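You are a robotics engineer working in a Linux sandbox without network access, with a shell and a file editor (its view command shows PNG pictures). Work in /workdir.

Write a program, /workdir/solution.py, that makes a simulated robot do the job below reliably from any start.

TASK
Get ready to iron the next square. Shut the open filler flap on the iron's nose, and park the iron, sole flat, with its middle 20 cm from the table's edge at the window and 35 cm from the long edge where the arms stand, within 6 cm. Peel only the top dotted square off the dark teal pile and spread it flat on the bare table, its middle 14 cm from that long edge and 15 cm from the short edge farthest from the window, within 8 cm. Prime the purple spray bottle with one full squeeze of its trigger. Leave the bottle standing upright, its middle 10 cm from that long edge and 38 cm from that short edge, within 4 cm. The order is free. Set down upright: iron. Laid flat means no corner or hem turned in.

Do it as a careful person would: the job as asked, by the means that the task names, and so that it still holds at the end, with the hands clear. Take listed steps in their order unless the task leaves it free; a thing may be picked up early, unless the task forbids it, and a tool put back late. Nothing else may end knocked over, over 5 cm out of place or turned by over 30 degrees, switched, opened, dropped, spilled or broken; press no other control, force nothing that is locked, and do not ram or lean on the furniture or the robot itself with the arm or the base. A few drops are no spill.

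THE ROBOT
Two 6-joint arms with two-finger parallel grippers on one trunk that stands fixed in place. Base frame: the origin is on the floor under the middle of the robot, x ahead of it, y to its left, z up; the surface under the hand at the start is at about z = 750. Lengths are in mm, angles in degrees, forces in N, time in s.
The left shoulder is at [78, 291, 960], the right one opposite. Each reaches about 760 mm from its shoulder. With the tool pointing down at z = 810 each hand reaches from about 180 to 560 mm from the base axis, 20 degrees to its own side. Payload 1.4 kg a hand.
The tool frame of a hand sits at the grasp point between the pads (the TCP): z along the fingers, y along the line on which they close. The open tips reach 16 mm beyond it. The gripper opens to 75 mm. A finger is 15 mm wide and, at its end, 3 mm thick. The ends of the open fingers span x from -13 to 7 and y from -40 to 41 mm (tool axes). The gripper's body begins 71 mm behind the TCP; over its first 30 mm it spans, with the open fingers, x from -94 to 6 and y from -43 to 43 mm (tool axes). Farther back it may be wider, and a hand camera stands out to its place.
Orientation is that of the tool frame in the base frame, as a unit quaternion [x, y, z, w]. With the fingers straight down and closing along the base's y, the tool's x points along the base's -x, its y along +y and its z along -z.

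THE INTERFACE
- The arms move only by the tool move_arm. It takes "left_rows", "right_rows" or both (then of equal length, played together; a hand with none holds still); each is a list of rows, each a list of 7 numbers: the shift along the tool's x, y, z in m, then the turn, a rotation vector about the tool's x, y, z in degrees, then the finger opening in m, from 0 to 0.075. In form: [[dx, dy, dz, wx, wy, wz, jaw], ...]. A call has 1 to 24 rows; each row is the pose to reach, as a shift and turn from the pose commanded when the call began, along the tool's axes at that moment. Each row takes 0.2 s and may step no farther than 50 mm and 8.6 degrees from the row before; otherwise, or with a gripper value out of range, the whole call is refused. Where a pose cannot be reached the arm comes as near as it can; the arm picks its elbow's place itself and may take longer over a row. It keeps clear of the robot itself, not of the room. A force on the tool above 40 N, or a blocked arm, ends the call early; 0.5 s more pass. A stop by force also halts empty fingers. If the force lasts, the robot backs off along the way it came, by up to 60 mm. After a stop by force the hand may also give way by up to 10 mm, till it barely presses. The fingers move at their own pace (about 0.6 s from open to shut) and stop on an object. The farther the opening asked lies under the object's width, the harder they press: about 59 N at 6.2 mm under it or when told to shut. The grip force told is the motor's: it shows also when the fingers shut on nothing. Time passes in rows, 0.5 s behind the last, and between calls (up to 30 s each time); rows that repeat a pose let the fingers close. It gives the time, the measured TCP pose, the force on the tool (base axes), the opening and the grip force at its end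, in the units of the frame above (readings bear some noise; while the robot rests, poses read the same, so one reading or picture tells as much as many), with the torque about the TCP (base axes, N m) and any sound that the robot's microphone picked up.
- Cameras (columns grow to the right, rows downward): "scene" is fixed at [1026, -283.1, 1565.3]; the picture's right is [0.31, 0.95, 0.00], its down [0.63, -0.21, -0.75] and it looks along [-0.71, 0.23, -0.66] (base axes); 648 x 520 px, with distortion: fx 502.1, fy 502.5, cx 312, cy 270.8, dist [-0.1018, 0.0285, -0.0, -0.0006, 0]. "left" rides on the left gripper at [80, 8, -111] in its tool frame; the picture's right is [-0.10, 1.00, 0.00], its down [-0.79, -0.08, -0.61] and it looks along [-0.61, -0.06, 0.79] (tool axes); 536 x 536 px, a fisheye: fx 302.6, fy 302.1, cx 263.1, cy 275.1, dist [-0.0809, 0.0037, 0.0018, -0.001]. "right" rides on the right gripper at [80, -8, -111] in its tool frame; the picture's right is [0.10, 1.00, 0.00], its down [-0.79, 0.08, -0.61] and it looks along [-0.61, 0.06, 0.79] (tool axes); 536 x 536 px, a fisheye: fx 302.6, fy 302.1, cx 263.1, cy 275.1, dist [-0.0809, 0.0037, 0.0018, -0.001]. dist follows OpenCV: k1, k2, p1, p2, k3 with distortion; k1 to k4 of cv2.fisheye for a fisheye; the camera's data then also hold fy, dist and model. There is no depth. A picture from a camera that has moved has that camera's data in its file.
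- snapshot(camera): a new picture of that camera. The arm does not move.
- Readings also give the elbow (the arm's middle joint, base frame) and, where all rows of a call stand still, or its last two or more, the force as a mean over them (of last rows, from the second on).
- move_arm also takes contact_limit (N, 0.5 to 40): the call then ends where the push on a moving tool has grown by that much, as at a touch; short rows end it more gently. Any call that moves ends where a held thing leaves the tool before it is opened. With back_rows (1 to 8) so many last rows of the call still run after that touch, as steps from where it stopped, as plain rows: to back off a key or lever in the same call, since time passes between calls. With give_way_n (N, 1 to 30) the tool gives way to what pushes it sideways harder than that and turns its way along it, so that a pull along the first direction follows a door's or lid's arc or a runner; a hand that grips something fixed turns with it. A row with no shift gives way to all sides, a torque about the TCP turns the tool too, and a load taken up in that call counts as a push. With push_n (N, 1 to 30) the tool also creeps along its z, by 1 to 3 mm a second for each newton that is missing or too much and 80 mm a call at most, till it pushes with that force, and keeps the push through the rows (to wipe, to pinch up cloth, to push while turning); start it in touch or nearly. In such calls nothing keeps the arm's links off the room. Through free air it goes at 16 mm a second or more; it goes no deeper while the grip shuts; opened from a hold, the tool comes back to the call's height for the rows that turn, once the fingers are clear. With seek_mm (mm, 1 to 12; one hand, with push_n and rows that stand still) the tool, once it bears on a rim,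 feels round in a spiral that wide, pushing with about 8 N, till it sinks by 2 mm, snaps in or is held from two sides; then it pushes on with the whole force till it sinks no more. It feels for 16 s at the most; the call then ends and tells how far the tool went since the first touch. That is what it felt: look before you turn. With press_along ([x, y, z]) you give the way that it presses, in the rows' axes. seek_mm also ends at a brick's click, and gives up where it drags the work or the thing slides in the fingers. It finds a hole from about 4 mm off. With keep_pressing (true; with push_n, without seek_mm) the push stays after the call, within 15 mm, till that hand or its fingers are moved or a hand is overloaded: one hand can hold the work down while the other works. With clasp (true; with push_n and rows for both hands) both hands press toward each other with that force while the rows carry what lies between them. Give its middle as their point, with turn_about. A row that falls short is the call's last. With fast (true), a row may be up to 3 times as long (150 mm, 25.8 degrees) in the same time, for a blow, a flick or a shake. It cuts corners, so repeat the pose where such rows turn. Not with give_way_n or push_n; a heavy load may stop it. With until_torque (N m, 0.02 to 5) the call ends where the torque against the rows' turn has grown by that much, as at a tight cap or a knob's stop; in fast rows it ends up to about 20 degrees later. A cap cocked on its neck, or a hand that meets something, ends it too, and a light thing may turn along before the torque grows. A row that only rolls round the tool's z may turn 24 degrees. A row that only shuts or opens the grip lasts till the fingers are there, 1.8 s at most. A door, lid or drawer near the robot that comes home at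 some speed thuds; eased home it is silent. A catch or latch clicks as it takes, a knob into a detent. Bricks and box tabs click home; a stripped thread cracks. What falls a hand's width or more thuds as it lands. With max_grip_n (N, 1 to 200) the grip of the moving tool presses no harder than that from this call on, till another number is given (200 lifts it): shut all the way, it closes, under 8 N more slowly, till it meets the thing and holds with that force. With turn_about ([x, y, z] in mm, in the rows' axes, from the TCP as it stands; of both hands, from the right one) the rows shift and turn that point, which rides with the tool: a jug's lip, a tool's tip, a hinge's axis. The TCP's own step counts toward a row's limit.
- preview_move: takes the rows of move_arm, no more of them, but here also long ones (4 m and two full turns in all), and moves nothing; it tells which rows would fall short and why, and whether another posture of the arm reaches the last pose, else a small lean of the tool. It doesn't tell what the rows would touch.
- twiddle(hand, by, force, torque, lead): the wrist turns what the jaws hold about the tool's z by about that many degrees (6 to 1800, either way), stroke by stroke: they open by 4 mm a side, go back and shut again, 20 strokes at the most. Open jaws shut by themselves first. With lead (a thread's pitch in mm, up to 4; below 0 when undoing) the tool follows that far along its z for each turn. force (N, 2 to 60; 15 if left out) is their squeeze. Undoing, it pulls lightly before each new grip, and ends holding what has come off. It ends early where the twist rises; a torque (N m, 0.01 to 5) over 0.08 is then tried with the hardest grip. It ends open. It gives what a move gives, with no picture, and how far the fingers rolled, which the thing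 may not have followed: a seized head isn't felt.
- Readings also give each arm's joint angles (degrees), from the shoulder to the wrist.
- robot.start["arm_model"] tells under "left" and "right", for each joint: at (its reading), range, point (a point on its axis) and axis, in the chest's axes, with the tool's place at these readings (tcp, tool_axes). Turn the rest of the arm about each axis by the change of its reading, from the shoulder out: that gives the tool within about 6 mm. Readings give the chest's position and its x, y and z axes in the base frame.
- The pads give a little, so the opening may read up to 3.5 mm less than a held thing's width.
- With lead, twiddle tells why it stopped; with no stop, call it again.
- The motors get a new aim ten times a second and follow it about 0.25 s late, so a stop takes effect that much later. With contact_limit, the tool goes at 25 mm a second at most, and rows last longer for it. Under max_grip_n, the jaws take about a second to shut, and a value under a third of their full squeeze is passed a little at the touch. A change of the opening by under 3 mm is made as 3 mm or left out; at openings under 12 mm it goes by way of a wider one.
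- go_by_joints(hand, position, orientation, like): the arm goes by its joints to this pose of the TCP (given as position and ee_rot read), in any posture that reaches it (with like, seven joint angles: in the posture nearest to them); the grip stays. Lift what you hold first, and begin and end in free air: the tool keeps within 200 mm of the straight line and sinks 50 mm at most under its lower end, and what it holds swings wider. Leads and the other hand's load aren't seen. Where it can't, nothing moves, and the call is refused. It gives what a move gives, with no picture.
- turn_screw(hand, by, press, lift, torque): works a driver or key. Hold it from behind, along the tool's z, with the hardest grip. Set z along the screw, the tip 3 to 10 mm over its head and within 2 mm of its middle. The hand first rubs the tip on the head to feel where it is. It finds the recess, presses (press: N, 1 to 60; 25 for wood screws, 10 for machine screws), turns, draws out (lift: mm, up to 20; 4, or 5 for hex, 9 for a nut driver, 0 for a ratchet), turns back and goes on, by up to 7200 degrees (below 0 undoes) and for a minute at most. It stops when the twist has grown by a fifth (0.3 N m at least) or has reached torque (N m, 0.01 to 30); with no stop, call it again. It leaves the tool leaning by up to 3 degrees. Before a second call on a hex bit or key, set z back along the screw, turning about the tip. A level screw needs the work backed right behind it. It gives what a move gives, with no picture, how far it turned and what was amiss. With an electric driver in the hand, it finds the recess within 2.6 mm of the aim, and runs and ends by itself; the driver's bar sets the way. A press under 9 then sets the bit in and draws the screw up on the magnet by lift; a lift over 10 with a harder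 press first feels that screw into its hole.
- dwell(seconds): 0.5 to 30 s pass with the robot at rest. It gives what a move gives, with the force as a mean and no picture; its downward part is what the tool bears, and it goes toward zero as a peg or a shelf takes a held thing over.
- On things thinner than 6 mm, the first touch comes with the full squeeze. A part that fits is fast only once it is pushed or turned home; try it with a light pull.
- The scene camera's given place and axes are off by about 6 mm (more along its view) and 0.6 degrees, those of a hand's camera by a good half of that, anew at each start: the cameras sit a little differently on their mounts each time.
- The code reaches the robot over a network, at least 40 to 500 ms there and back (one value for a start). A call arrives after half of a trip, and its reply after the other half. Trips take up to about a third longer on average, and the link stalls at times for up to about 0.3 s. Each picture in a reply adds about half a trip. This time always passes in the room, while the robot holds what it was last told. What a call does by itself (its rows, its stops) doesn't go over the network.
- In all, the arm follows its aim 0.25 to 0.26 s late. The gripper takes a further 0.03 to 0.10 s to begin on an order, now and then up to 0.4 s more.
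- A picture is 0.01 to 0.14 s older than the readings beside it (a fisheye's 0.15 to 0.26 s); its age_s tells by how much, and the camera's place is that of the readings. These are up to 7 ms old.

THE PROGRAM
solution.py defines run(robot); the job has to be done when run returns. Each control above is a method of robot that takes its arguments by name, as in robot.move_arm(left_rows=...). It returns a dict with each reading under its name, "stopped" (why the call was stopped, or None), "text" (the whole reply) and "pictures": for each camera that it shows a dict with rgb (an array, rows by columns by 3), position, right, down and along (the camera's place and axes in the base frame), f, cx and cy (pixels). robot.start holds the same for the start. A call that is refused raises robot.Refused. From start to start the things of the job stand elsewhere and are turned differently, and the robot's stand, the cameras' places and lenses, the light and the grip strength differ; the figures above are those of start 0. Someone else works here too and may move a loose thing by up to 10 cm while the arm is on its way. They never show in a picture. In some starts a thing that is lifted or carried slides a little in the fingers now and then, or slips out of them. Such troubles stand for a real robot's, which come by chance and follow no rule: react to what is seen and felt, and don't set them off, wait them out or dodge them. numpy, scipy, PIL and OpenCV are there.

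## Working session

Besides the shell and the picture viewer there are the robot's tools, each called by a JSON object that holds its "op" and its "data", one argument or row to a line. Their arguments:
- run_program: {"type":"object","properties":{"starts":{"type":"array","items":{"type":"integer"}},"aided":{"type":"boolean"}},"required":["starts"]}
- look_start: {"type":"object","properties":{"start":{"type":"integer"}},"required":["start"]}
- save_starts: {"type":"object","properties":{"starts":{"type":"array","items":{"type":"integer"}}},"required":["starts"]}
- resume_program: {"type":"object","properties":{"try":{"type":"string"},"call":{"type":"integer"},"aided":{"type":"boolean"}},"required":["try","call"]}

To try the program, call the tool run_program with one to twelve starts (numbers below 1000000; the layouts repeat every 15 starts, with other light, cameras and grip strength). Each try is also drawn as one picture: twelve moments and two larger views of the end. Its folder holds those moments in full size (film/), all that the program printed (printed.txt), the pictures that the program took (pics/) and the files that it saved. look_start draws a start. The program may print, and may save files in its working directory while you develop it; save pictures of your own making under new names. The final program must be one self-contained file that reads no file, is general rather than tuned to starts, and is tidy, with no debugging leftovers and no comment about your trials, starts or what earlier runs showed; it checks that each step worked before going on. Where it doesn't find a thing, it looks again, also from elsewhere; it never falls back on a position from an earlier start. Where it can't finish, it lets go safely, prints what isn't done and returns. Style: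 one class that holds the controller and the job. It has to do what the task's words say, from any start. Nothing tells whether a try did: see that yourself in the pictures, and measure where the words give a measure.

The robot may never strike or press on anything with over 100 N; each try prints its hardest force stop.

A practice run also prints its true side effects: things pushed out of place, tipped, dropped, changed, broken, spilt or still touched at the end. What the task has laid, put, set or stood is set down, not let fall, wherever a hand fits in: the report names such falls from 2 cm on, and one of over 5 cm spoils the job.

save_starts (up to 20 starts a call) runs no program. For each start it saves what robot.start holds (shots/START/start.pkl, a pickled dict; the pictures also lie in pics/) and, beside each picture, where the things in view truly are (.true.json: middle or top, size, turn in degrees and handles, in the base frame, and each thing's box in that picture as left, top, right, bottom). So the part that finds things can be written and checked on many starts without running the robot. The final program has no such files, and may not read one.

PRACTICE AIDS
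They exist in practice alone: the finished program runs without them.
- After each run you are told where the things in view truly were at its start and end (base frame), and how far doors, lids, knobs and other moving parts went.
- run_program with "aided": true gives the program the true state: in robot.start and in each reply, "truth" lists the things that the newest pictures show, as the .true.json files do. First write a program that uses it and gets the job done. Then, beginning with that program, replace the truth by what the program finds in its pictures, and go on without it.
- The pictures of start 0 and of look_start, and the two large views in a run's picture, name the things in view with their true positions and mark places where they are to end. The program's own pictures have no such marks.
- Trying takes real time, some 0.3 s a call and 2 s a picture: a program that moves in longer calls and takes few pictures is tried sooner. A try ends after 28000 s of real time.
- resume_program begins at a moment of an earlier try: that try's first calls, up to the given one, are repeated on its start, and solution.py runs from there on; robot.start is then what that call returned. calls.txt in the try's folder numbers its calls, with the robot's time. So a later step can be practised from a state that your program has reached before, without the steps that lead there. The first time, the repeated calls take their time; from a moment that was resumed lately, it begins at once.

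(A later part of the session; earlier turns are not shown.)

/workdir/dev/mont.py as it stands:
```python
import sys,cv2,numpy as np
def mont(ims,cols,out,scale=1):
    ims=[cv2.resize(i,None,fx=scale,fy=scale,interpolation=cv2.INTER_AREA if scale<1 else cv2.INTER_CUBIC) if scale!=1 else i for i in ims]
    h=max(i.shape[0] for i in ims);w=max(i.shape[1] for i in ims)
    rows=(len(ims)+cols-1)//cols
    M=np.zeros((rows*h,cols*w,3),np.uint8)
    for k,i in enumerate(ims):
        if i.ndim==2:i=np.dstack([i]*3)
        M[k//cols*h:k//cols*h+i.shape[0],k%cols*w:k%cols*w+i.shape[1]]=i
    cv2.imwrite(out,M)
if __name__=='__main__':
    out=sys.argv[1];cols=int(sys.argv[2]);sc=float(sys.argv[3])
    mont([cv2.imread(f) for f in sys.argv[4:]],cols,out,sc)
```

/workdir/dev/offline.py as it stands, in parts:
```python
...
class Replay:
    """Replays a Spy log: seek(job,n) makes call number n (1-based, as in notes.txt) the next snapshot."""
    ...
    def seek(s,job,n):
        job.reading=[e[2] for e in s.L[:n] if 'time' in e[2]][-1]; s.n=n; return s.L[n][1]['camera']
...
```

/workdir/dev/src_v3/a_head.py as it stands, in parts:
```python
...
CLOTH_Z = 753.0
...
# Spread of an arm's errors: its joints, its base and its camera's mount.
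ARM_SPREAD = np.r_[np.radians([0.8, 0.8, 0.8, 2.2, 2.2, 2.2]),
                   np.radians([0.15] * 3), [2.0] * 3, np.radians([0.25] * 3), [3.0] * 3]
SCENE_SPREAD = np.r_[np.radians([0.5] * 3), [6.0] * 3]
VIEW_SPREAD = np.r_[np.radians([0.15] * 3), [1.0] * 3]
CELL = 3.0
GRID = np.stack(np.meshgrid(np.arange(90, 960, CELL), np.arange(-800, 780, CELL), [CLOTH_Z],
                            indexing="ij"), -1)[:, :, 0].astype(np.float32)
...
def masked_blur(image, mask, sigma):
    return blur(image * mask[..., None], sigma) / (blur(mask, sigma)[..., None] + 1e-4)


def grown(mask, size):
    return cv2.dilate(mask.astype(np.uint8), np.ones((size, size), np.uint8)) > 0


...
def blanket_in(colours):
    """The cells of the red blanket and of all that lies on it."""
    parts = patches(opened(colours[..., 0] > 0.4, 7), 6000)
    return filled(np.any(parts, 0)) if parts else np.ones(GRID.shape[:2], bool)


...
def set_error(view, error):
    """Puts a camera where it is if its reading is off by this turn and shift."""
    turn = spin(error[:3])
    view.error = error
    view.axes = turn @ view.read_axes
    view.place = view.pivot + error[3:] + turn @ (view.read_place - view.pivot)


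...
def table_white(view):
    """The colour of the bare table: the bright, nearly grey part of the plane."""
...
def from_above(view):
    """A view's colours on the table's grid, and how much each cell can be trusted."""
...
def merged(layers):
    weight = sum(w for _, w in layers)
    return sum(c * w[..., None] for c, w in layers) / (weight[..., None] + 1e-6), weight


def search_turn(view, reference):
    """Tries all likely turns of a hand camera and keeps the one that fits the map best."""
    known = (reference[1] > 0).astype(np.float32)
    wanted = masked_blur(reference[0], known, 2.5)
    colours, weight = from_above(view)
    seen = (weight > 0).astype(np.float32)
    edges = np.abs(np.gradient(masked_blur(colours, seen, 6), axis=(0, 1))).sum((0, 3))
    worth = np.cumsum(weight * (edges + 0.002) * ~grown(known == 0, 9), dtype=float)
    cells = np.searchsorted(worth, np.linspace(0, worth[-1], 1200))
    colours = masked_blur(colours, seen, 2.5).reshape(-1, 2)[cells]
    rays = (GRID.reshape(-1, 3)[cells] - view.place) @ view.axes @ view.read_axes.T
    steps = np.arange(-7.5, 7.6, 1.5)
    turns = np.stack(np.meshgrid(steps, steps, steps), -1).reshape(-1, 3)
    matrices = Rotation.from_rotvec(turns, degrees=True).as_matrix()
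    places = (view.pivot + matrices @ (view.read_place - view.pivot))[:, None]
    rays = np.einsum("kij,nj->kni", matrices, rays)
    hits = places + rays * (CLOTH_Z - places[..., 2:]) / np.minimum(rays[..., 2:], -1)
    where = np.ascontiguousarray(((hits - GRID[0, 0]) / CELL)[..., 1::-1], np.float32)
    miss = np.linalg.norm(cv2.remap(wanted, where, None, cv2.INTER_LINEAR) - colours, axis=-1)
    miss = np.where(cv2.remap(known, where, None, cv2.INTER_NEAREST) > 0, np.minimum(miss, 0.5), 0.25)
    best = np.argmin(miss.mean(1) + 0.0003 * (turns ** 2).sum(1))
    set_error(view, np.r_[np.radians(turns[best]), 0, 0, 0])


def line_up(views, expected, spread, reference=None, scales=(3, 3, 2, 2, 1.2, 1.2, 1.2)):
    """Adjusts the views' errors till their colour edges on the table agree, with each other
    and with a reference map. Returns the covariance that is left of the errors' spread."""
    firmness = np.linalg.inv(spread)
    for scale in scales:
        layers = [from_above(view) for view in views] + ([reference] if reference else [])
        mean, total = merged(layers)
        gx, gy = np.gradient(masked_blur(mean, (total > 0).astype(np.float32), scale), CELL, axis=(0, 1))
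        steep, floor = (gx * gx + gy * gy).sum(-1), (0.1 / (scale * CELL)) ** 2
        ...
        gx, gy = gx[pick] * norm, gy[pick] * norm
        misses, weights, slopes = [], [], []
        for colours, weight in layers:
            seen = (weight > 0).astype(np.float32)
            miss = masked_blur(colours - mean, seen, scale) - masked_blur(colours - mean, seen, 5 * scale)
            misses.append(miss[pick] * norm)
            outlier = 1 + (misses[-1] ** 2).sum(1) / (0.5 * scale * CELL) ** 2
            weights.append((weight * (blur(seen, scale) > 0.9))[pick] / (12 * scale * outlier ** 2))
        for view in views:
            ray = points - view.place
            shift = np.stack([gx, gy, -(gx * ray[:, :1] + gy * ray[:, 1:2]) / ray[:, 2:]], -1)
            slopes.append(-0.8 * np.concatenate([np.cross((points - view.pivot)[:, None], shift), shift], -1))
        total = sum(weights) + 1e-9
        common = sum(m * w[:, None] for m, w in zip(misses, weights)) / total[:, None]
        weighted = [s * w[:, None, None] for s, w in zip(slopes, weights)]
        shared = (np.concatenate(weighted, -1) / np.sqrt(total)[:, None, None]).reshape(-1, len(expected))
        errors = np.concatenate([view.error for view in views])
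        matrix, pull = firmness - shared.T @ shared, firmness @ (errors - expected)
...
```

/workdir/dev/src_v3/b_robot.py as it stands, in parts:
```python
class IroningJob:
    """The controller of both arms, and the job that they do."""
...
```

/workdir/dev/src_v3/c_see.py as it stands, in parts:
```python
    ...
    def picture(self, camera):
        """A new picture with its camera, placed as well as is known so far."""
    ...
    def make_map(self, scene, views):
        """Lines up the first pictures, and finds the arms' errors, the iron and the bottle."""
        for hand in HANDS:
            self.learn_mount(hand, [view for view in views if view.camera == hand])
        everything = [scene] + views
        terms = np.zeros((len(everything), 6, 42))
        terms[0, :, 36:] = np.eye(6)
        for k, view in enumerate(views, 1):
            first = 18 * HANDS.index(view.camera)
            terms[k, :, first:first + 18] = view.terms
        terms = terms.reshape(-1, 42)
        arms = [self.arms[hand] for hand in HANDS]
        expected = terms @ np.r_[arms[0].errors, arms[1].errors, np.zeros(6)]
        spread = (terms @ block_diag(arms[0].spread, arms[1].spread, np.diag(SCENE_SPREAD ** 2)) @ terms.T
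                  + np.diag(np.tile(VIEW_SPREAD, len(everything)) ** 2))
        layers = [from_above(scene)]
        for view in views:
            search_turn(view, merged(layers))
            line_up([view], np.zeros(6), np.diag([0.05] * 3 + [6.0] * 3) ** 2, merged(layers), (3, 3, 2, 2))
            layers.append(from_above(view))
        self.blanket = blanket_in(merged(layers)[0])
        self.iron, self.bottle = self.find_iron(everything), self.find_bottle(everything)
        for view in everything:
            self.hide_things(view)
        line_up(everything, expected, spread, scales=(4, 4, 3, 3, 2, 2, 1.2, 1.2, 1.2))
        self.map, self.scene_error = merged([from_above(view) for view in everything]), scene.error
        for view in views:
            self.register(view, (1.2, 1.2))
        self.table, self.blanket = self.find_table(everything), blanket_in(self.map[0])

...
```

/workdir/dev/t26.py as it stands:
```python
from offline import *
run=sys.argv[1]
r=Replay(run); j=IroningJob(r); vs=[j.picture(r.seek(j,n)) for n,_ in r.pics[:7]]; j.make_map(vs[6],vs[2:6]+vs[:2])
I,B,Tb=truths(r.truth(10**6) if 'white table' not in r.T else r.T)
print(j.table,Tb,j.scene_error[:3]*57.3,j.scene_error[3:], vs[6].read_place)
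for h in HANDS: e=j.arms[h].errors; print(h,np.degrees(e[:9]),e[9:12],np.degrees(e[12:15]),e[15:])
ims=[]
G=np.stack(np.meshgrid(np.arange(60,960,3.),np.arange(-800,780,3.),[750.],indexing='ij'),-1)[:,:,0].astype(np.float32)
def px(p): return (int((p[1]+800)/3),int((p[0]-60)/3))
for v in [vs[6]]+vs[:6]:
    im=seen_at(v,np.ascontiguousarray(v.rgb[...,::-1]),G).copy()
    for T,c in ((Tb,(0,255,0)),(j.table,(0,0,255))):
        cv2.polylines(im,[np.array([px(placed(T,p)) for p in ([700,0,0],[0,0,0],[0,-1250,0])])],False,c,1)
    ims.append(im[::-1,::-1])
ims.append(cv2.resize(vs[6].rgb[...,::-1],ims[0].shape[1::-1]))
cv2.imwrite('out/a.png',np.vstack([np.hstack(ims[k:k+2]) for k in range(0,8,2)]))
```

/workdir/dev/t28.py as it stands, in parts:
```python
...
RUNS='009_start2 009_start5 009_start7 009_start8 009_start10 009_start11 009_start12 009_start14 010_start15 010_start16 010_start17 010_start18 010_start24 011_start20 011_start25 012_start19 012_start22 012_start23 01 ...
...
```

```bash
cd /workdir && python3 - <<'E'
p='src/a_head.py'; s=open(p).read()
s=s.replace("steps = np.arange(-7.5, 7.6, 1.5)","steps = np.arange(-10.5, 10.6, 1.5)")
s=s.replace("np.radians([0.8, 0.8, 0.8, 2.2, 2.2, 2.2])","np.radians([1.0, 0.8, 0.8, 3.0, 2.5, 3.0])")
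s=s.replace("SCENE_SPREAD = np.r_[np.radians([0.5] * 3), [6.0] * 3]","SCENE_SPREAD = np.r_[np.radians([0.4] * 3), [6.0] * 3]")
s=s.replace("0.0003 * (turns ** 2)","0.0002 * (turns ** 2)")
open(p,'w').write(s)
p='src/c_see.py'; s=open(p).read()
s=s.replace("""        for view in views:
            search_turn(view, merged(layers))""","""        for view in sorted(views, key=lambda view: view.camera == "left"):   # the right sees more edges
            search_turn(view, merged(layers))""")
open(p,'w').write(s)
E
export OMP_NUM_THREADS=1 OPENBLAS_NUM_THREADS=1; python3 dev/t27.py 012_start35 | cut -c1-200; time python3 dev/t28.py
```

```text
r [ 1.5  0.  -3. ] [0. 0. 0.] -> r [ 1.5 -0.1 -3.1] [-1.9 -3.   2. ]
r [ 1.5  0.  -3. ] [0. 0. 0.] -> r [ 1.1 -0.8 -3.2] [-3.3 -1.7  1.1]
r [ 0.  -1.5 -3. ] [0. 0. 0.] -> r [ 0.7 -1.  -3.4] [-1.9 -1.6 -0. ]
l [4.5 7.5 0. ] [0. 0. 0.] -> l [3.1 7.5 1.5] [-0.4  2.1 -6.2]
l [-4.5  6.   0. ] [0. 0. 0.] -> l [-4.1  6.3  1. ] [  1.  -16.7  -4.5]
l [6.  6.  1.5] [0. 0. 0.] -> l [4.5 6.6 1.8] [2.6 8.2 0.7]
4 chi2 70 s [-0.2  0.5  1.4] [-14.4   0.9   2.1] | l [2.6 7.7 3. ] [-20.6  17.4  -7.1] | l [-4.1  6.6  2.9] [-25.3  -6.6  -5.2] | r [ 1.5  0.2 -1.4] [-12.4   9.3   3. ]
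4 chi2 66 s [-0.2  0.6  1.4] [-13.4   0.8   2.4] | l [2.3 7.7 3.1] [-21.7  18.5  -6.9] | l [-4.2  6.7  3. ] [-25.8  -6.9  -5.1] | r [ 1.5  0.3 -1.3] [-13.1   8.8   3.3]
3 chi2 65 s [-0.3  0.6  1.4] [-13.6   0.8   2.3] | l [2.1 7.8 3.1] [-22.1  19.2  -6.9] | l [-4.3  6.7  3. ] [-26.1  -6.8  -5.3] | r [ 1.5  0.3 -1.3] [-13.5   8.6   3.3]
3 chi2 65 s [-0.3  0.6  1.4] [-13.6   0.6   2.3] | l [2.  7.8 3. ] [-22.2  19.7  -6.8] | l [-4.3  6.7  2.9] [-26.3  -6.6  -5.3] | r [ 1.5  0.3 -1.3] [-13.6   8.4   3.3]
2 chi2 65 s [-0.3  0.6  1.4] [-13.9   0.5   2.3] | l [2.  7.8 2.9] [-22.2  19.9  -6.7] | l [-4.3  6.7  2.9] [-26.2  -6.3  -5.2] | r [ 1.5  0.3 -1.3] [-13.7   8.3   3. ]
2 chi2 65 s [-0.3  0.6  1.4] [-14.    0.3   2.3] | l [2.  7.8 2.9] [-22.1  20.   -6.7] | l [-4.3  6.7  2.8] [-26.1  -6.2  -5.3] | r [ 1.5  0.3 -1.3] [-13.7   8.3   2.9]
1.2 chi2 65 s [-0.3  0.6  1.4] [-13.9   0.2   1.8] | l [2.  7.8 2.9] [-22.   19.9  -6.8] | l [-4.4  6.7  2.8] [-25.9  -6.1  -5.5] | r [ 1.5  0.3 -1.3] [-13.6   8.2   2.8]
1.2 chi2 64 s [-0.3  0.6  1.4] [-13.8   0.1   1.7] | l [2.  7.8 2.9] [-21.9  19.8  -6.9] | l [-4.4  6.7  2.8] [-25.8  -6.   -5.5] | r [ 1.5  0.3 -1.3] [-13.5   8.1   2.7]
1.2 chi2 64 s [-0.3  0.6  1.4] [-13.8   0.1   1.7] | l [2.  7.8 2.9] [-21.8  19.8  -6.9] | l [-4.4  6.7  2.8] [-25.7  -6.   -5.6] | r [ 1.5  0.2 -1.3] [-13.5   8.1   2.7]
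l [2.  7.8 2.9] [-21.8  19.8  -6.9] -> l [2.  7.7 2.9] [-22.5  19.4  -7.5]
l [-4.4  6.7  2.8] [-25.7  -6.   -5.6] -> l [-4.4  6.7  2.8] [-25.9  -6.5  -5.5]
r [ 1.5  0.2 -1.3] [-13.5   8.1   2.7] -> r [ 1.5  0.3 -1.4] [-13.4   8.4   2.8]
r [ 1.1 -0.7 -1.3] [-2.6  9.1  1.9] -> r [ 1.  -0.7 -1.3] [-2.4  9.3  2.3]
l [3.5 7.1 3.2] [-15.4  24.9   0.3] -> l [3.6 7.1 3.2] [-15.5  24.8   0.1]
r [ 0.7 -0.8 -1.5] [-2.5  7.7  1.5] -> r [ 0.7 -0.8 -1.5] [-2.6  7.8  1.5]
[173.5 605.1 750.    1. ] [296.   97.8 749.5 167.8] [ 355.1 -229.6  753.    55. ]
start2 tab[-1.4 4.6 -1. ] sc[-0.5 0.1 -0.3] i[11 0] b[ 4 -4] s[ 0 -5] L[ 0.4 -0.4 0.2 1. -0.2 -0.9] R[-0.2 0.2 0. 2.9 0.2 0.8] 10s
start5 tab[-26.6 7.1 1. ] sc[0.5 1. 0.7] i[4 1] b[ 4 -3] s[ 4 -2] L[-1.6 1. -0. 7.1 -0.7 1.4] R[ 0.9 -0.6 0.7 -0.3 -1. 2.4] 11s
start7 tab[8. 4. 0.] sc[ 0.6 0.2 -0.1] i[-6 3] b[-9 -1] s[-14 -3] L[ 0.6 -0.4 0.2 0.5 2.5 -1.2] R[ 0.6 0. 0.2 -0.2 1.6 3.9] 11s
start8 tab[-6. 2. 0.] sc[0.2 0.5 0.3] i[ 4 -6] b[ 2 -3] s[ 3 -4] L[-0.4 -0.2 -0.2 2. -1.6 0.7] R[-0.1 0. -0. 1.2 0.1 -4.4] 11s
start10 tab[-2.7 8.3 -0.5] sc[-0.2 0.1 -0.1] i[ 6 -5] b[ 2 -4] s[ 1 -3] L[ 0.5 -0.1 -0.2 1.8 1.3 -4.2] R[-0.3 0.2 -0. 2.8 0.5 2.5] 11s
start11 tab[-4.8 0.3 -0.5] sc[ 0.4 -0.1 -0.3] i[ 4 -2] b[ 2 -2] s[ 1 -1] L[-1.1 -0.6 0.2 1.7 -4.3 0.9] R[ 0. 0.3 -0.1 3.9 1. 0.4] 11s
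start12 tab[-5.7 7.7 0.5] sc[-0.1 0.2 0.5] i[ 7 -2] b[ 3 -4] s[ 1 -2] L[-1.5 0. -0.3 1.2 -1.6 -0.4] R[ 0.3 -0.5 -0.1 -1.9 -1.2 -1.6] 11s
start14 tab[ 5.3 2.2 -0.5] sc[-0.1 -0.2 -0.3] i[5 2] b[-1 0] s[-1 -3] L[-0.1 -0.6 0.2 -0.8 -0.6 0.8] R[-0.1 -0.2 -0.2 1.1 0.5 2.8] 11s
start15 tab[6.4 0.8 1. ] sc[ 0.2 -0. 0.6] i[-9 -5] b[-5 1] s[-2 0] L[ 0.2 0. -0.6 0.1 2.3 -0.6] R[ 1.3 -0.2 -0.5 -3.2 1.7 -2.2] 11s
start16 tab[-2. 4. 0.] sc[-0. -0.1 0. ] i[7 0] b[ 3 -3] s[ 2 -3] L[-0.8 -0.1 -0.1 1. -1.3 0.9] R[ 0.3 -0.4 0.2 -1.4 1. 3.2] 11s
start17 tab[-6.7 4.3 -0.5] sc[ 0.1 -0.2 -0.4] i[ 9 -2] b[ 6 -4] s[ 2 -4] L[ 0.4 -0.6 0.3 0.9 -0.1 -0.9] R[-0.3 0.2 0.2 2.8 -0.1 0.2] 11s
start18 tab[-9.3 8.1 0.5] sc[-0. 0. 0.8] i[ 7 -3] b[ 4 -5] s[ 3 -3] L[-0. 0.4 -0.3 2.7 1.5 -2.1] R[ 0.8 -0.5 0.1 -1.1 -0.3 0.3] 11s
start24 tab[ 3.8 10.2 -0.5] sc[ 0.3 0.5 -0.3] i[13 -4] b[ 4 -6] s[ 2 -5] L[ 0.1 -0.4 -0.2 -0.4 1. -0.5] R[-0.3 0.2 -0.3 -0.4 -1.1 1. ] 12s
start20 tab[-29.9 10.7 1.5] sc[-0. -0.3 1.2] i[ 1 -7] b[ 1 -8] s[0 0] L[-1.3 1.5 -0. 7.2 -0.4 2. ] R[ 1. -0.4 0.3 -0.3 -1. 2.3] 11s
start25 tab[-4.7 6.3 -0.5] sc[-0. -0.1 0. ] i[ 6 -2] b[ 4 -4] s[0 0] L[ 0.7 -0.3 -0.1 1.7 1.4 -3.8] R[-0.1 0.3 0. 2.8 0.7 2.5] 12s
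start19 tab[-8. 6. 0.] sc[0.1 0.1 0.2] i[ 9 -1] b[ 3 -3] s[ 0 -2] L[-0.5 -0.1 0.3 2. -0.4 -2.3] R[ 1.1 -0.2 0.2 0.2 1. -1.2] 12s
start22 tab[11.3 2.6 -0.5] sc[0.4 0.5 0. ] i[-4 -6] b[-6 -1] s[-3 0] L[ 0.9 -0.3 -0.4 0.7 2.3 -1.4] R[ 1.8 -2.1 0.6 -0.5 4. 6. ] 12s
start23 tab[-4. 2. 0.] sc[-0.3 0.3 0.3] i[ 1 -2] b[ 1 -3] s[ 2 -4] L[-0.4 0.1 -0.3 2. -1.6 0.3] R[-0.2 -0. -0.1 1.3 -0.2 -4.1] 12s
start29 tab[ 5.2 0.2 -0.5] sc[ 0.1 -0.2 -0. ] i[4 1] b[ 0 -1] s[-1 -2] L[ 0.2 -0.5 0.3 -0.9 -0.4 1.1] R[-0.1 -0.2 -0. 0.9 0.5 2.8] 12s
start31 tab[-9.3 2.3 1. ] sc[-0.3 -0.5 0.4] i[-6 0] b[ 3 -7] s[ 2 -5] L[ 0.3 0.9 -0.4 1.1 -0.5 1.8] R[ 0.7 -0.4 0.7 -1.6 1.1 3.5] 11s
start33 tab[-7.3 8.1 0.5] sc[-0.3 0.3 0.4] i[ 4 -1] b[ 1 -4] s[ 2 -2] L[-0.3 0.4 -0.3 2.7 1.2 -2.2] R[ 0.6 -0.5 0.2 -1.2 -0.6 -0.1] 11s
start35 tab[-26.5 5.1 1. ] sc[-0.3 0.6 1.4] i[6 6] b[99 99] s[0 0] L[-2. 0.5 0.5 7.1 -0.8 1.1] R[ 1.2 -0.4 0.5 -0.2 -0.8 2.7] 12s
start42 tab[-2. 4. 0.] sc[ 0.3 -0.3 0.6] i[8 3] b[ 3 -2] s[-1 -4] L[-0.8 -0.1 0.1 0.9 -1.3 0.1] R[ 0.3 -0.4 0.3 -2.1 -1.3 -1.7] 11s
mean [ 3.9 -1.4  5.5  1.3  0.2 -2.6 -5.1  4.8  0.1] 
std [ 5.3  3.2 20.2 20.9  3.4  1.6 10.4  3.   0.7] 
max [12.6  7.1 99.  99.  14.   5.3 29.9 10.7  1.5]
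real	3m9.265s
user	5m45.339s
sys	0m14.546s
```

```bash
cd /workdir && export OMP_NUM_THREADS=1 OPENBLAS_NUM_THREADS=1; python3 dev/t27.py 009_start7 | cut -c1-200 | sed -n '1,6p;15,22p'; python3 dev/t27.py 012_start22 | cut -c1-200; cp out/a.png out/b.png; python3 dev/t26.py 012_start22
```

```text
r [-3.  -1.5 -3. ] [0. 0. 0.] -> r [-0.7 -1.4 -3.4] [ 0.2 -9.1 -7.8]
r [-1.5  0.  -3. ] [0. 0. 0.] -> r [-0.8  0.1 -3.2] [-0.8 -7.5 -6.4]
r [-3.  0. -3.] [0. 0. 0.] -> r [-1.6 -0.  -3.1] [-0.1 -9.  -6.7]
l [ 1.5  0.  -1.5] [0. 0. 0.] -> l [ 2.4 -0.7 -1.1] [ -1.4 -14.9  -4.4]
l [ 1.5  1.5 -3. ] [0. 0. 0.] -> l [ 2.2  1.  -1.5] [ -2.9 -19.9  -6.7]
l [ 0.   0.  -1.5] [0. 0. 0.] -> l [ 0.4 -0.6 -2. ] [ 3.3 -2.5 -4.3]
1.2 chi2 18 s [ 0.6  0.2 -0.1] [2.  0.1 9.8] | l [ 2.8 -0.5 -1.3] [0.9 4.  2.7] | l [ 2.6  1.2 -1.3] [-1.8  1.8  2.9] | r [-0.3 -1.1 -3.5] [ 1.5  2.8 -2.3]
l [ 2.8 -0.5 -1.3] [0.9 4.  2.7] -> l [ 2.8 -0.5 -1.3] [0.6 3.5 2.7]
l [ 2.6  1.2 -1.3] [-1.8  1.8  2.9] -> l [ 2.6  1.2 -1.3] [-1.6  1.4  2.8]
r [-0.3 -1.1 -3.5] [ 1.5  2.8 -2.3] -> r [-0.3 -1.1 -3.5] [ 1.4  3.  -2.3]
r [-0.4  0.5 -3.4] [ 1.1  2.6 -3.4] -> r [-0.5  0.5 -3.4] [ 1.2  2.7 -3.1]
l [ 2.3 -0.9 -1.8] [2.3 5.9 1.7] -> l [ 2.4 -0.9 -1.8] [2.2 5.3 1.6]
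r [-1.2  0.2 -3.2] [ 0.6  1.6 -3.3] -> r [-1.2  0.2 -3.3] [ 0.5  1.6 -3.2]
[158. 604. 750.   0.] [305.  105.  745.5 164.7] [ 347.5 -171.9  753.    25.8]
r [-3.  -3.  -4.5] [0. 0. 0.] -> r [-1.4 -1.5 -5. ] [  0.4 -13.4   8.9]
r [-7.5  0.  -6. ] [0. 0. 0.] -> r [-8.3 -0.5 -5.5] [-6.6  5.5  4.7]
r [-9.   1.5 -4.5] [0. 0. 0.] -> r [-9.2  0.2 -5.3] [-3.7  2.1 -4.3]
l [ 0.  0. -3.] [0. 0. 0.] -> l [ 1.  -0.1 -2.7] [-3.3 -0.5  7.8]
l [ 0.   1.5 -3. ] [0. 0. 0.] -> l [ 1.2  0.9 -2. ] [-4.2 -8.1 -1.8]
l [ 0.  -1.5 -3. ] [0. 0. 0.] -> l [ 0.8 -0.6 -3. ] [-2.  -0.9  9.7]
4 chi2 375 s [0.1 0.4 0. ] [ 8.7 14.3  3.7] | l [ 1.7 -0.6 -2.2] [-10.    6.3  12. ] | l [ 2.1  0.9 -1.9] [-10.9   3.5  10.6] | r [-1.2 -1.8 -5.3] [-5.3 -5.4  9.6]
4 chi2 271 s [ 0.2  0.5 -0. ] [ 9.6 12.7  2.1] | l [ 2.1 -0.7 -2. ] [-10.4   5.3  11.1] | l [ 2.3  0.9 -1.7] [-11.3   3.   10.6] | r [-0.9 -1.7 -5.2] [-4.9 -3.7  7.7]
3 chi2 213 s [ 0.3  0.5 -0.1] [ 9.4 11.2  1.8] | l [ 2.3 -0.7 -1.9] [-10.5   4.8  10.3] | l [ 2.4  0.9 -1.6] [-11.5   2.8  10.1] | r [-0.8 -1.7 -5.1] [-4.5 -2.6  6.2]
3 chi2 176 s [ 0.4  0.6 -0.1] [ 8.9 10.   1.4] | l [ 2.4 -0.7 -1.8] [-10.6   4.4   9.7] | l [ 2.4  0.9 -1.6] [-11.6   2.4   9.7] | r [-0.7 -1.7 -5.1] [-4.  -1.9  5.3]
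2 chi2 147 s [ 0.4  0.6 -0.1] [7.9 8.9 0.8] | l [ 2.4 -0.7 -1.8] [-10.5   4.1   9.1] | l [ 2.4  0.9 -1.6] [-11.4   2.2   9.2] | r [-0.7 -1.7 -5.1] [-3.3 -1.2  4.6]
2 chi2 129 s [ 0.5  0.6 -0.1] [7.5 8.2 0.8] | l [ 2.5 -0.7 -1.8] [-10.6   3.9   8.8] | l [ 2.5  0.9 -1.6] [-11.4   2.    9. ] | r [-0.7 -1.6 -5.1] [-2.9 -0.8  4. ]
1.2 chi2 105 s [ 0.4  0.6 -0.1] [ 6.4  8.3 -0.3] | l [ 2.4 -0.7 -1.7] [-10.    3.9   8.3] | l [ 2.4  0.9 -1.6] [-11.1   2.    8.4] | r [-0.8 -1.7 -5. ] [-2.1  0.1  3.5]
1.2 chi2 90 s [ 0.4  0.5 -0. ] [ 6.   8.3 -0.6] | l [ 2.4 -0.8 -1.7] [-9.7  3.8  8. ] | l [ 2.4  0.9 -1.5] [-10.9   1.9   8.2] | r [-0.9 -1.7 -5. ] [-1.5  0.4  3. ]
1.2 chi2 80 s [0.4 0.5 0. ] [ 5.7  8.1 -0.7] | l [ 2.4 -0.8 -1.7] [-9.6  3.6  7.9] | l [ 2.4  0.9 -1.5] [-10.7   1.8   8.1] | r [-0.9 -1.8 -5. ] [-1.1  0.6  2.6]
l [ 2.4 -0.8 -1.7] [-9.6  3.6  7.9] -> l [ 2.4 -0.7 -1.8] [-9.1  4.   7.5]
l [ 2.4  0.9 -1.5] [-10.7   1.8   8.1] -> l [ 2.3  0.9 -1.6] [-10.3   1.8   7.2]
r [-0.9 -1.8 -5. ] [-1.1  0.6  2.6] -> r [-0.6 -1.5 -4.8] [-0.  -2.2  4.6]
r [-3.8  1.7 -4.8] [-0.3  3.   4.2] -> r [-3.5  1.7 -4.7] [-0.5  1.5  4.5]
l [ 2.1 -1.1 -2.2] [-6.7  4.4  9.8] -> l [ 2.1 -1.  -2.3] [-6.4  4.6  9.7]
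r [-5.   1.6 -4.5] [-1.4  2.3 -0.1] -> r [-4.8  1.6 -4.6] [-1.4  1.5  0.6]
[161.3 602.6 750.   -0.5] [313.2 111.2 751.2 168. ] [ 353.2 -180.7  753.    25. ]
[161.3 602.6 750.   -0.5] [150. 600. 750.   0.] [0.4 0.5 0. ] [ 5.7  8.1 -0.7] [ 918.6  693.2 1454.9]
left [ 0.9 -0.3 -0.4  0.7  2.3 -1.4 -0.  -0.  -0. ] [ 1.  -0.1  0.5] [ 0.  0. -0.] [ 7.1  0.2 -6.5]
right [ 1.8 -2.1  0.6 -0.5  4.   6.  -0.   0.4  0. ] [-0.9 -0.9 -1.3] [0.1 1.  0.1] [-3.4 -0.6  0.9]
```

View /workdir/out/a.png

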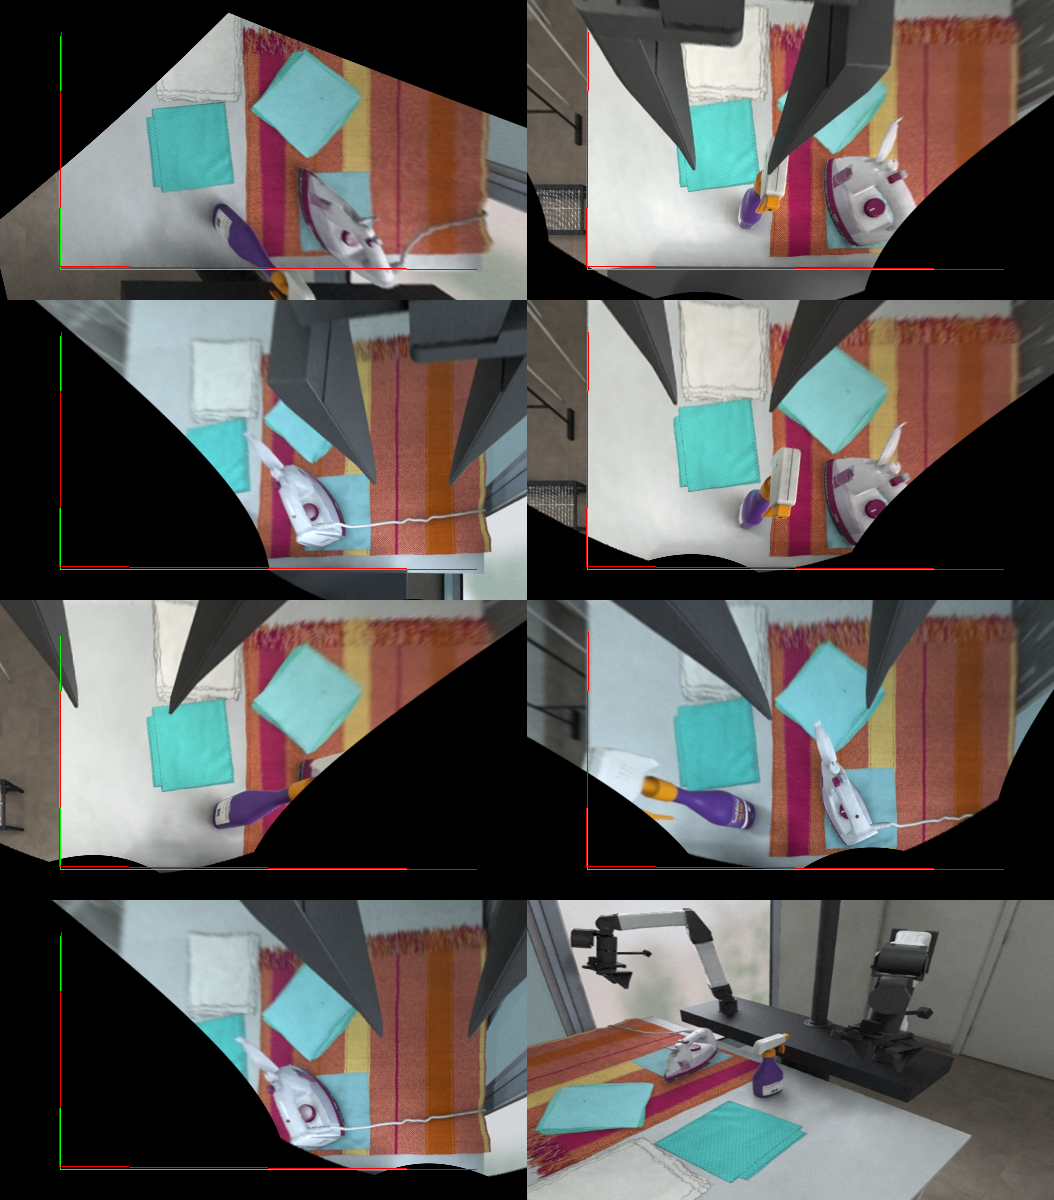

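```bash
cd /workdir && export OMP_NUM_THREADS=1 OPENBLAS_NUM_THREADS=1; cat > dev/t29.py <<'E'
from offline import *
from t28 import RUNS
np.set_printoptions(precision=2,suppress=True,linewidth=200)
for run in RUNS:
    r=Replay(run); j=IroningJob(r); vs=[j.picture(r.seek(j,n)) for n,_ in r.pics[:7]]
    f=lambda v:(lambda w:f"{w[0]/w[1]:.2f}/{w[2]/w[1]:.2f}/{w[1]:.0f}")(table_white(v))
    print(run,'L',*[f(v) for v in vs if v.camera=='left'],'R',*[f(v) for v in vs if v.camera=='right'],'S',f(vs[6]))
E
python3 dev/t29.py
```

```text
009_start2 L 1.00/0.94/256 1.00/0.93/255 1.02/0.92/248 R 1.00/0.95/255 1.01/0.95/252 0.85/0.94/216 S 0.99/0.94/203
009_start5 L 0.98/0.98/224 0.98/0.98/245 0.96/0.98/245 R 0.96/0.98/185 0.95/0.98/188 0.83/0.98/184 S 0.97/0.98/160
009_start7 L 0.97/1.00/204 0.96/1.00/204 0.95/1.01/196 R 0.93/1.01/147 0.95/1.01/163 0.85/1.01/162 S 0.99/0.99/202
009_start8 L 1.01/0.94/199 0.97/0.94/217 0.97/0.94/202 R 0.94/0.98/216 0.94/0.99/207 0.90/1.00/189 S 0.96/0.95/236
009_start10 L 0.97/1.06/172 0.97/1.07/165 0.97/1.06/173 R 0.98/1.03/182 0.96/1.02/167 0.91/1.02/202 S 0.83/1.13/184
009_start11 L 1.01/0.95/216 1.00/0.96/217 0.99/0.96/192 R 0.96/0.99/168 0.96/0.98/174 0.93/1.00/169 S 0.97/0.97/176
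009_start12 L 0.97/0.99/192 0.97/1.00/203 0.94/0.99/193 R 0.89/0.99/159 0.91/0.98/164 0.79/1.00/164 S 0.98/1.01/184
009_start14 L 1.02/0.98/220 1.00/0.99/229 1.00/0.98/230 R 0.92/0.97/148 0.98/0.97/166 0.82/0.98/154 S 0.99/0.97/169
010_start15 L 1.01/1.01/181 1.01/1.01/184 1.01/1.01/182 R 0.95/1.03/177 0.94/1.04/193 0.96/1.04/200 S 0.96/1.02/184
010_start16 L 1.00/1.00/231 0.99/1.01/210 1.00/1.00/236 R 0.92/1.04/190 0.94/1.02/205 0.88/1.03/184 S 0.96/1.02/206
010_start17 L 1.02/0.98/228 1.02/0.98/215 1.02/0.99/209 R 1.01/1.00/200 1.02/1.00/194 0.92/1.02/191 S 1.00/1.02/192
010_start18 L 1.00/0.99/215 1.00/0.98/248 1.00/0.99/232 R 0.92/1.01/183 0.97/1.02/196 0.90/1.03/174 S 0.99/0.99/184
010_start24 L 0.97/0.97/203 0.97/0.99/221 0.97/0.98/220 R 0.99/0.95/193 0.99/0.95/199 0.79/0.96/179 S 0.97/0.97/204
011_start20 L 0.94/1.07/203 0.94/1.07/174 0.95/1.07/201 R 0.91/1.10/144 0.92/1.11/142 0.91/1.09/141 S 0.94/1.09/160
011_start25 L 0.99/1.00/213 0.98/1.00/211 0.98/1.00/196 R 0.95/1.02/208 0.95/1.02/203 0.93/1.02/215 S 0.97/1.00/155
012_start19 L 1.06/0.96/213 1.06/0.95/221 1.06/0.95/208 R 0.99/0.97/170 0.98/0.97/178 0.95/0.98/168 S 0.98/0.98/209
012_start22 L 0.99/0.98/224 0.99/0.98/209 0.99/0.99/214 R 0.91/1.05/203 0.90/1.04/190 0.91/1.05/193 S 0.95/1.01/180
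012_start23 L 0.96/1.04/168 0.97/1.04/173 0.96/1.04/165 R 0.96/1.04/170 0.97/1.04/172 0.97/1.05/170 S 0.93/1.06/186
012_start29 L 0.95/1.07/223 0.94/1.06/231 0.95/1.06/222 R 0.96/1.06/165 0.96/1.06/166 0.93/1.07/154 S 0.94/1.05/175
012_start31 L 1.00/0.98/205 0.99/0.99/203 0.99/0.98/194 R 0.98/0.99/191 1.00/0.99/204 0.98/1.01/172 S 0.99/1.00/176
012_start33 L 0.97/0.99/204 0.96/0.99/221 0.97/0.99/206 R 0.94/1.01/210 0.96/1.00/197 0.91/1.01/184 S 0.97/1.05/174
012_start35 L 1.00/0.98/218 1.00/0.98/207 0.98/0.98/212 R 1.01/0.95/176 0.99/0.95/175 0.86/0.95/168 S 0.95/0.98/182
012_start42 L 0.98/1.00/200 0.97/1.00/200 0.96/1.01/197 R 0.92/1.00/155 0.93/0.99/162 0.81/1.00/171 S 0.97/0.99/160
```

```bash
cd /workdir && python3 - <<'E'
p='src/a_head.py'; s=open(p).read()
old=s[s.index("def search_turn("):s.index("def line_up(")]
new='''def misfits(view, reference, errors):
    """For each of many errors of a hand camera, how badly its view would fit a map."""
    known = (reference[1] > 0).astype(np.float32)
    wanted = masked_blur(reference[0], known, 2.5)
    colours, weight = from_above(view)
    seen = (weight > 0).astype(np.float32)
    edges = np.abs(np.gradient(masked_blur(colours, seen, 6), axis=(0, 1))).sum((0, 3))
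    worth = np.cumsum(weight * (edges + 0.002) * ~grown(known == 0, 9), dtype=float)
    cells = np.searchsorted(worth, np.linspace(0, worth[-1], 1000))
    colours = masked_blur(colours, seen, 2.5).reshape(-1, 2)[cells]
    rays = (GRID.reshape(-1, 3)[cells] - view.place) @ view.axes @ view.read_axes.T
    turns = Rotation.from_rotvec(errors[:, :3]).as_matrix()
    places = (view.pivot + errors[:, 3:] + turns @ (view.read_place - view.pivot))[:, None]
    rays = rays @ turns.transpose(0, 2, 1)
    hits = places + rays * (CLOTH_Z - places[..., 2:]) / np.minimum(rays[..., 2:], -1)
    where = np.ascontiguousarray(((hits - GRID[0, 0]) / CELL)[..., 1::-1], np.float32)
    miss = np.linalg.norm(cv2.remap(wanted, where, None, cv2.INTER_LINEAR) - colours, axis=-1)
    return np.where(cv2.remap(known, where, None, cv2.INTER_NEAREST) > 0, np.minimum(miss, 0.5), 0.25).mean(1)


def search_wrist(views, reference):
    """Tries all likely errors of a wrist's joints, and keeps those that fit its views to a map."""
    trials = np.radians(list(product(np.arange(-9, 9.1, 1.2), repeat=3)))
    errors = [trials @ view.terms[:, 3:6].T for view in views]
    misfit = np.mean([misfits(view, reference, own) for view, own in zip(views, errors)], 0)
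    best = np.argmin(misfit + 0.7 * (trials ** 2).sum(1))
    for view, own in zip(views, errors):
        set_error(view, own[best])


'''
s=s.replace(old,new); open(p,'w').write(s)
p='src/c_see.py'; s=open(p).read()
old=s[s.index("        for view in sorted(views, key"):s.index("        self.blanket = blanket_in(merged(layers)[0])")]
new='''        for hand in ("right", "left"):   # the right one sees more edges, which then guide the left
            own = [view for view in views if view.camera == hand]
            search_wrist(own, merged(layers))
            for view in own:
                line_up([view], view.error, np.diag([0.02] * 3 + [6.0] * 3) ** 2, merged(layers), (3, 3, 2, 2))
            layers += [from_above(view) for view in own]
'''
s=s.replace(old,new); open(p,'w').write(s)
E
export OMP_NUM_THREADS=1 OPENBLAS_NUM_THREADS=1; python3 dev/t27.py 012_start22 | cut -c1-200 | sed -n '1,7p;15p;22p';  python3 dev/t27.py 012_start35 | cut -c1-200 | sed -n '1,7p;15p;22p'; time python3 dev/t28.py
```

```text
r [-2.6 -3.9 -5.4] [13.7 -6.9  0.5] -> r [-1.5 -2.3 -5. ] [  9.7 -12.9   7.1]
r [-4.7  1.2 -5. ] [ -1.8 -14.2   0.9] -> r [-5.2  1.2 -5.6] [-2.4 -9.6  8.8]
r [-5.6  0.9 -4.2] [ -0.6 -14.1   0.9] -> r [-5.4  1.7 -5.1] [ -0.6 -13.6   9.2]
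l [ 0.  -0.4 -3. ] [ 1.8 -0.2  0.2] -> l [ 0.8 -0.5 -2.1] [-1.7 -1.5  7.1]
l [ 0.5 -0.8 -3. ] [3.  1.7 0.2] -> l [ 0.3 -0.  -1.8] [-6.  -2.7 -5.1]
l [-0.8 -0.3 -3. ] [ 1.5 -0.3 -0.2] -> l [ 0.  -0.3 -2.8] [2.5 1.1 9.3]
4 chi2 100 s [ 0.4  0.5 -0.1] [3.2 6.7 0.9] | l [ 1.5 -0.4 -2.1] [-9.7  8.3  9.3] | l [ 1.8  0.8 -1.9] [-12.8   5.7   7.8] | r [-0.7 -2.  -4.9] [-1.4 -2.9  4.2]
1.2 chi2 46 s [0.6 0.6 0.1] [3.6 6.1 0. ] | l [ 2.5 -0.6 -1.7] [-9.9  3.5  7.7] | l [ 2.4  1.1 -1.5] [-10.9   1.6   7.9] | r [-0.5 -1.4 -4.7] [-0.  -1.2  2.7]
[156. 600. 750.   0.] [317.8 110.6 749.8 168.6] [ 361.7 -180.6  753.    25.2]
r [ 1.6 -0.1 -2.7] [1.  5.  0.2] -> r [ 1.5 -0.1 -3.1] [-2.  -2.8  2. ]
r [ 0.7 -0.9 -2.9] [ 3.1  2.4 -0.1] -> r [ 0.8 -1.  -3.4] [-5.   0.9  3. ]
r [ 0.2 -0.9 -3. ] [ 3.1  2.6 -0.7] -> r [ 0.3 -0.9 -3.4] [-3.   0.9  2.7]
l [0.7 6.4 3.9] [-26.9   5.   -2.1] -> l [0.4 6.7 2.3] [-10.8  13.3  -8.9]
l [-4.4  5.8  3.9] [-24.8 -16.5  -2.3] -> l [-3.9  5.6  2.1] [-10.5 -21.3  -4. ]
l [2.7 6.  4.2] [-24.9   9.2   4. ] -> l [3.4 5.3 2.8] [-14.5  10.2  -4.7]
4 chi2 73 s [-0.2  0.5  1.2] [-13.2   0.5   4. ] | l [1.  6.9 3.4] [-25.   20.9  -7. ] | l [-4.3  6.1  3.2] [-27.7  -9.   -5.9] | r [ 1.6  0.2 -1.6] [-10.6   4.4   4.6]
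1.2 chi2 64 s [-0.3  0.6  1.4] [-13.7  -0.2   1.7] | l [1.9 7.8 2.8] [-21.8  20.1  -7. ] | l [-4.5  6.7  2.8] [-25.8  -5.7  -5.8] | r [ 1.5  0.2 -1.3] [-13.5   7.9   2.6]
[174.7 609.5 750.    0.5] [290.8 101.  746.8 166.4] [ 354.3 -228.6  753.    55.2]
start2 tab[-1.4 4.6 -1. ] sc[-0.5 0.1 -0.3] i[11 0] b[ 4 -4] s[ 0 -5] L[ 0.4 -0.4 0.2 1. -0.2 -0.9] R[-0.2 0.2 0. 2.9 0.2 0.8] 11s
start5 tab[-26.8 -1.6 2. ] sc[0.5 0.9 0.5] i[-12 0] b[-2 6] s[5 3] L[-2. -0.1 1. 6.3 -1. 1.1] R[ 0.5 -0.6 0.6 -0.4 -1.1 2.2] 11s
start7 tab[8. 2. 0.] sc[ 0.6 0.1 -0.1] i[-6 3] b[-9 1] s[-14 -2] L[ 0.5 -0.7 0.3 0.5 2.4 -1.4] R[ 0.6 0. 0.2 -0.2 1.6 3.8] 11s
start8 tab[-6. 2. 0.] sc[0.2 0.5 0.3] i[ 4 -7] b[ 2 -3] s[ 3 -4] L[-0.4 -0.3 -0.2 2. -1.6 0.7] R[-0.1 0. -0. 1.2 0.1 -4.4] 11s
start10 tab[-2.7 8.3 -0.5] sc[-0.2 0. -0.1] i[ 5 -6] b[ 3 -5] s[ 2 -3] L[ 0.5 -0.1 -0.3 1.8 1.3 -4.2] R[-0.4 0.2 0. 2.8 0.5 2.5] 10s
start11 tab[-4.8 0.3 -0.5] sc[ 0.3 -0.1 -0.4] i[ 4 -2] b[ 2 -2] s[ 1 -1] L[-1.1 -0.7 0.2 1.8 -4.3 0.9] R[ 0. 0.3 -0.1 3.9 1. 0.4] 10s
start12 tab[-5.7 7.7 0.5] sc[-0. 0.1 0.5] i[ 7 -3] b[ 3 -4] s[ 2 -2] L[-1.4 0. -0.3 1.2 -1.6 -0.4] R[ 0.3 -0.5 -0.1 -1.9 -1.2 -1.6] 9s
start14 tab[ 5.3 2.2 -0.5] sc[-0.1 -0.2 -0.3] i[5 0] b[-1 0] s[-1 -3] L[-0.1 -0.6 0.2 -0.8 -0.6 0.8] R[-0.1 -0.2 -0.2 1.1 0.5 2.8] 10s
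start15 tab[9.2 5.4 0.5] sc[0.2 0. 0.6] i[-2 -6] b[-4 -2] s[-3 -3] L[ 0.2 -0. -0.6 0.1 2.3 -0.5] R[ 1.3 -0.2 -0.5 -3.2 1.7 -2.3] 10s
start16 tab[-2. 4. 0.] sc[-0. -0.1 0. ] i[7 1] b[ 3 -3] s[ 2 -3] L[-0.8 -0.1 -0.1 1. -1.3 0.9] R[ 0.3 -0.4 0.2 -1.4 1. 3.2] 10s
start17 tab[-6.7 4.3 -0.5] sc[ 0.1 -0.2 -0.4] i[ 9 -2] b[ 6 -4] s[ 2 -4] L[ 0.4 -0.6 0.3 0.9 -0.1 -0.9] R[-0.3 0.2 0.2 2.8 -0.1 0.2] 10s
start18 tab[-9.3 8.1 0.5] sc[-0. 0. 0.8] i[ 7 -3] b[ 4 -5] s[ 3 -4] L[-0. 0.4 -0.3 2.7 1.5 -2.1] R[ 0.8 -0.5 0.1 -1.1 -0.3 0.3] 9s
start24 tab[ 3.8 10.2 -0.5] sc[ 0.3 0.5 -0.3] i[13 -4] b[ 4 -6] s[ 2 -5] L[ 0.1 -0.4 -0.2 -0.4 1. -0.5] R[-0.3 0.2 -0.3 -0.4 -1.1 1. ] 9s
start20 tab[-29.9 8.7 1.5] sc[ 0. -0.3 1.2] i[ 1 -7] b[ 1 -4] s[0 0] L[-2.1 0.8 0.4 7. -0.8 1.1] R[ 0.9 -0.4 0.3 -0.3 -1. 2.2] 9s
start25 tab[-4.7 6.3 -0.5] sc[-0. -0.1 0. ] i[ 7 -3] b[ 4 -4] s[0 0] L[ 0.6 -0.3 -0.1 1.7 1.4 -3.8] R[-0.1 0.3 0. 2.8 0.7 2.5] 8s
start19 tab[-8. 6. 0.] sc[0.1 0.1 0.2] i[10 -2] b[ 3 -3] s[ 0 -2] L[-0.5 -0.1 0.3 2. -0.4 -2.3] R[ 1.1 -0.2 0.2 0.2 1. -1.2] 8s
start22 tab[6. 0. 0.] sc[0.6 0.6 0.1] i[-6 -4] b[-4 1] s[-1 0] L[ 0.9 -0.2 -0.4 0.8 2.4 -1.4] R[ 1.1 -1.7 0.5 -0.2 3.1 5.2] 9s
start23 tab[-4. 2. 0.] sc[-0.3 0.3 0.3] i[ 0 -3] b[ 0 -2] s[ 1 -3] L[-0.6 -0.2 -0.1 1.9 -1.7 0.2] R[-0.2 0. -0.2 1.3 -0.2 -4.2] 8s
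start29 tab[ 5.2 0.2 -0.5] sc[ 0.1 -0.2 -0. ] i[4 2] b[ 0 -1] s[-1 -2] L[ 0.1 -0.5 0.3 -0.9 -0.4 1.1] R[-0.1 -0.2 -0. 0.9 0.5 2.8] 8s
start31 tab[-7.6 -1.9 0.5] sc[-0.2 -0.5 0.4] i[2 6] b[4 0] s[1 0] L[-0.5 -0.2 0.3 0.8 -1. 1.2] R[ 0.6 -0.4 0.6 -1.6 1.1 3.4] 8s
start33 tab[-9.3 8.1 0.5] sc[-0.3 0.3 0.4] i[ 6 -1] b[ 3 -4] s[ 4 -2] L[-0.3 0.3 -0.2 2.7 1.2 -2.2] R[ 0.6 -0.4 0.2 -1.3 -0.6 -0.1] 8s
start35 tab[-25.3 9.5 0.5] sc[-0.3 0.6 1.4] i[14 3] b[99 99] s[ 0 -4] L[-2. 0.5 0.6 7.1 -0.9 1.1] R[ 1.2 -0.4 0.5 -0.2 -0.8 2.7] 8s
start42 tab[-2. 4. 0.] sc[ 0.3 -0.3 0.6] i[7 1] b[ 3 -2] s[-1 -3] L[-0.8 -0.1 0.1 0.9 -1.3 0.1] R[ 0.3 -0.4 0.3 -2.1 -1.3 -1.7] 8s
mean [ 4.2 -1.5  5.5  2.2  0.3 -2.3 -5.2  4.4  0.1] 
std [ 6.1  3.3 20.2 20.8  3.6  1.9 10.2  3.6  0.7] 
max [13.6  6.6 99.  99.  14.1  4.8 29.9 10.2  2. ]
real	2m40.539s
user	4m55.839s
sys	0m11.940s
```

```bash
cd /workdir && export OMP_NUM_THREADS=1 OPENBLAS_NUM_THREADS=1; python3 dev/t27.py 012_start22 >/dev/null
```

```text
(no output)
```

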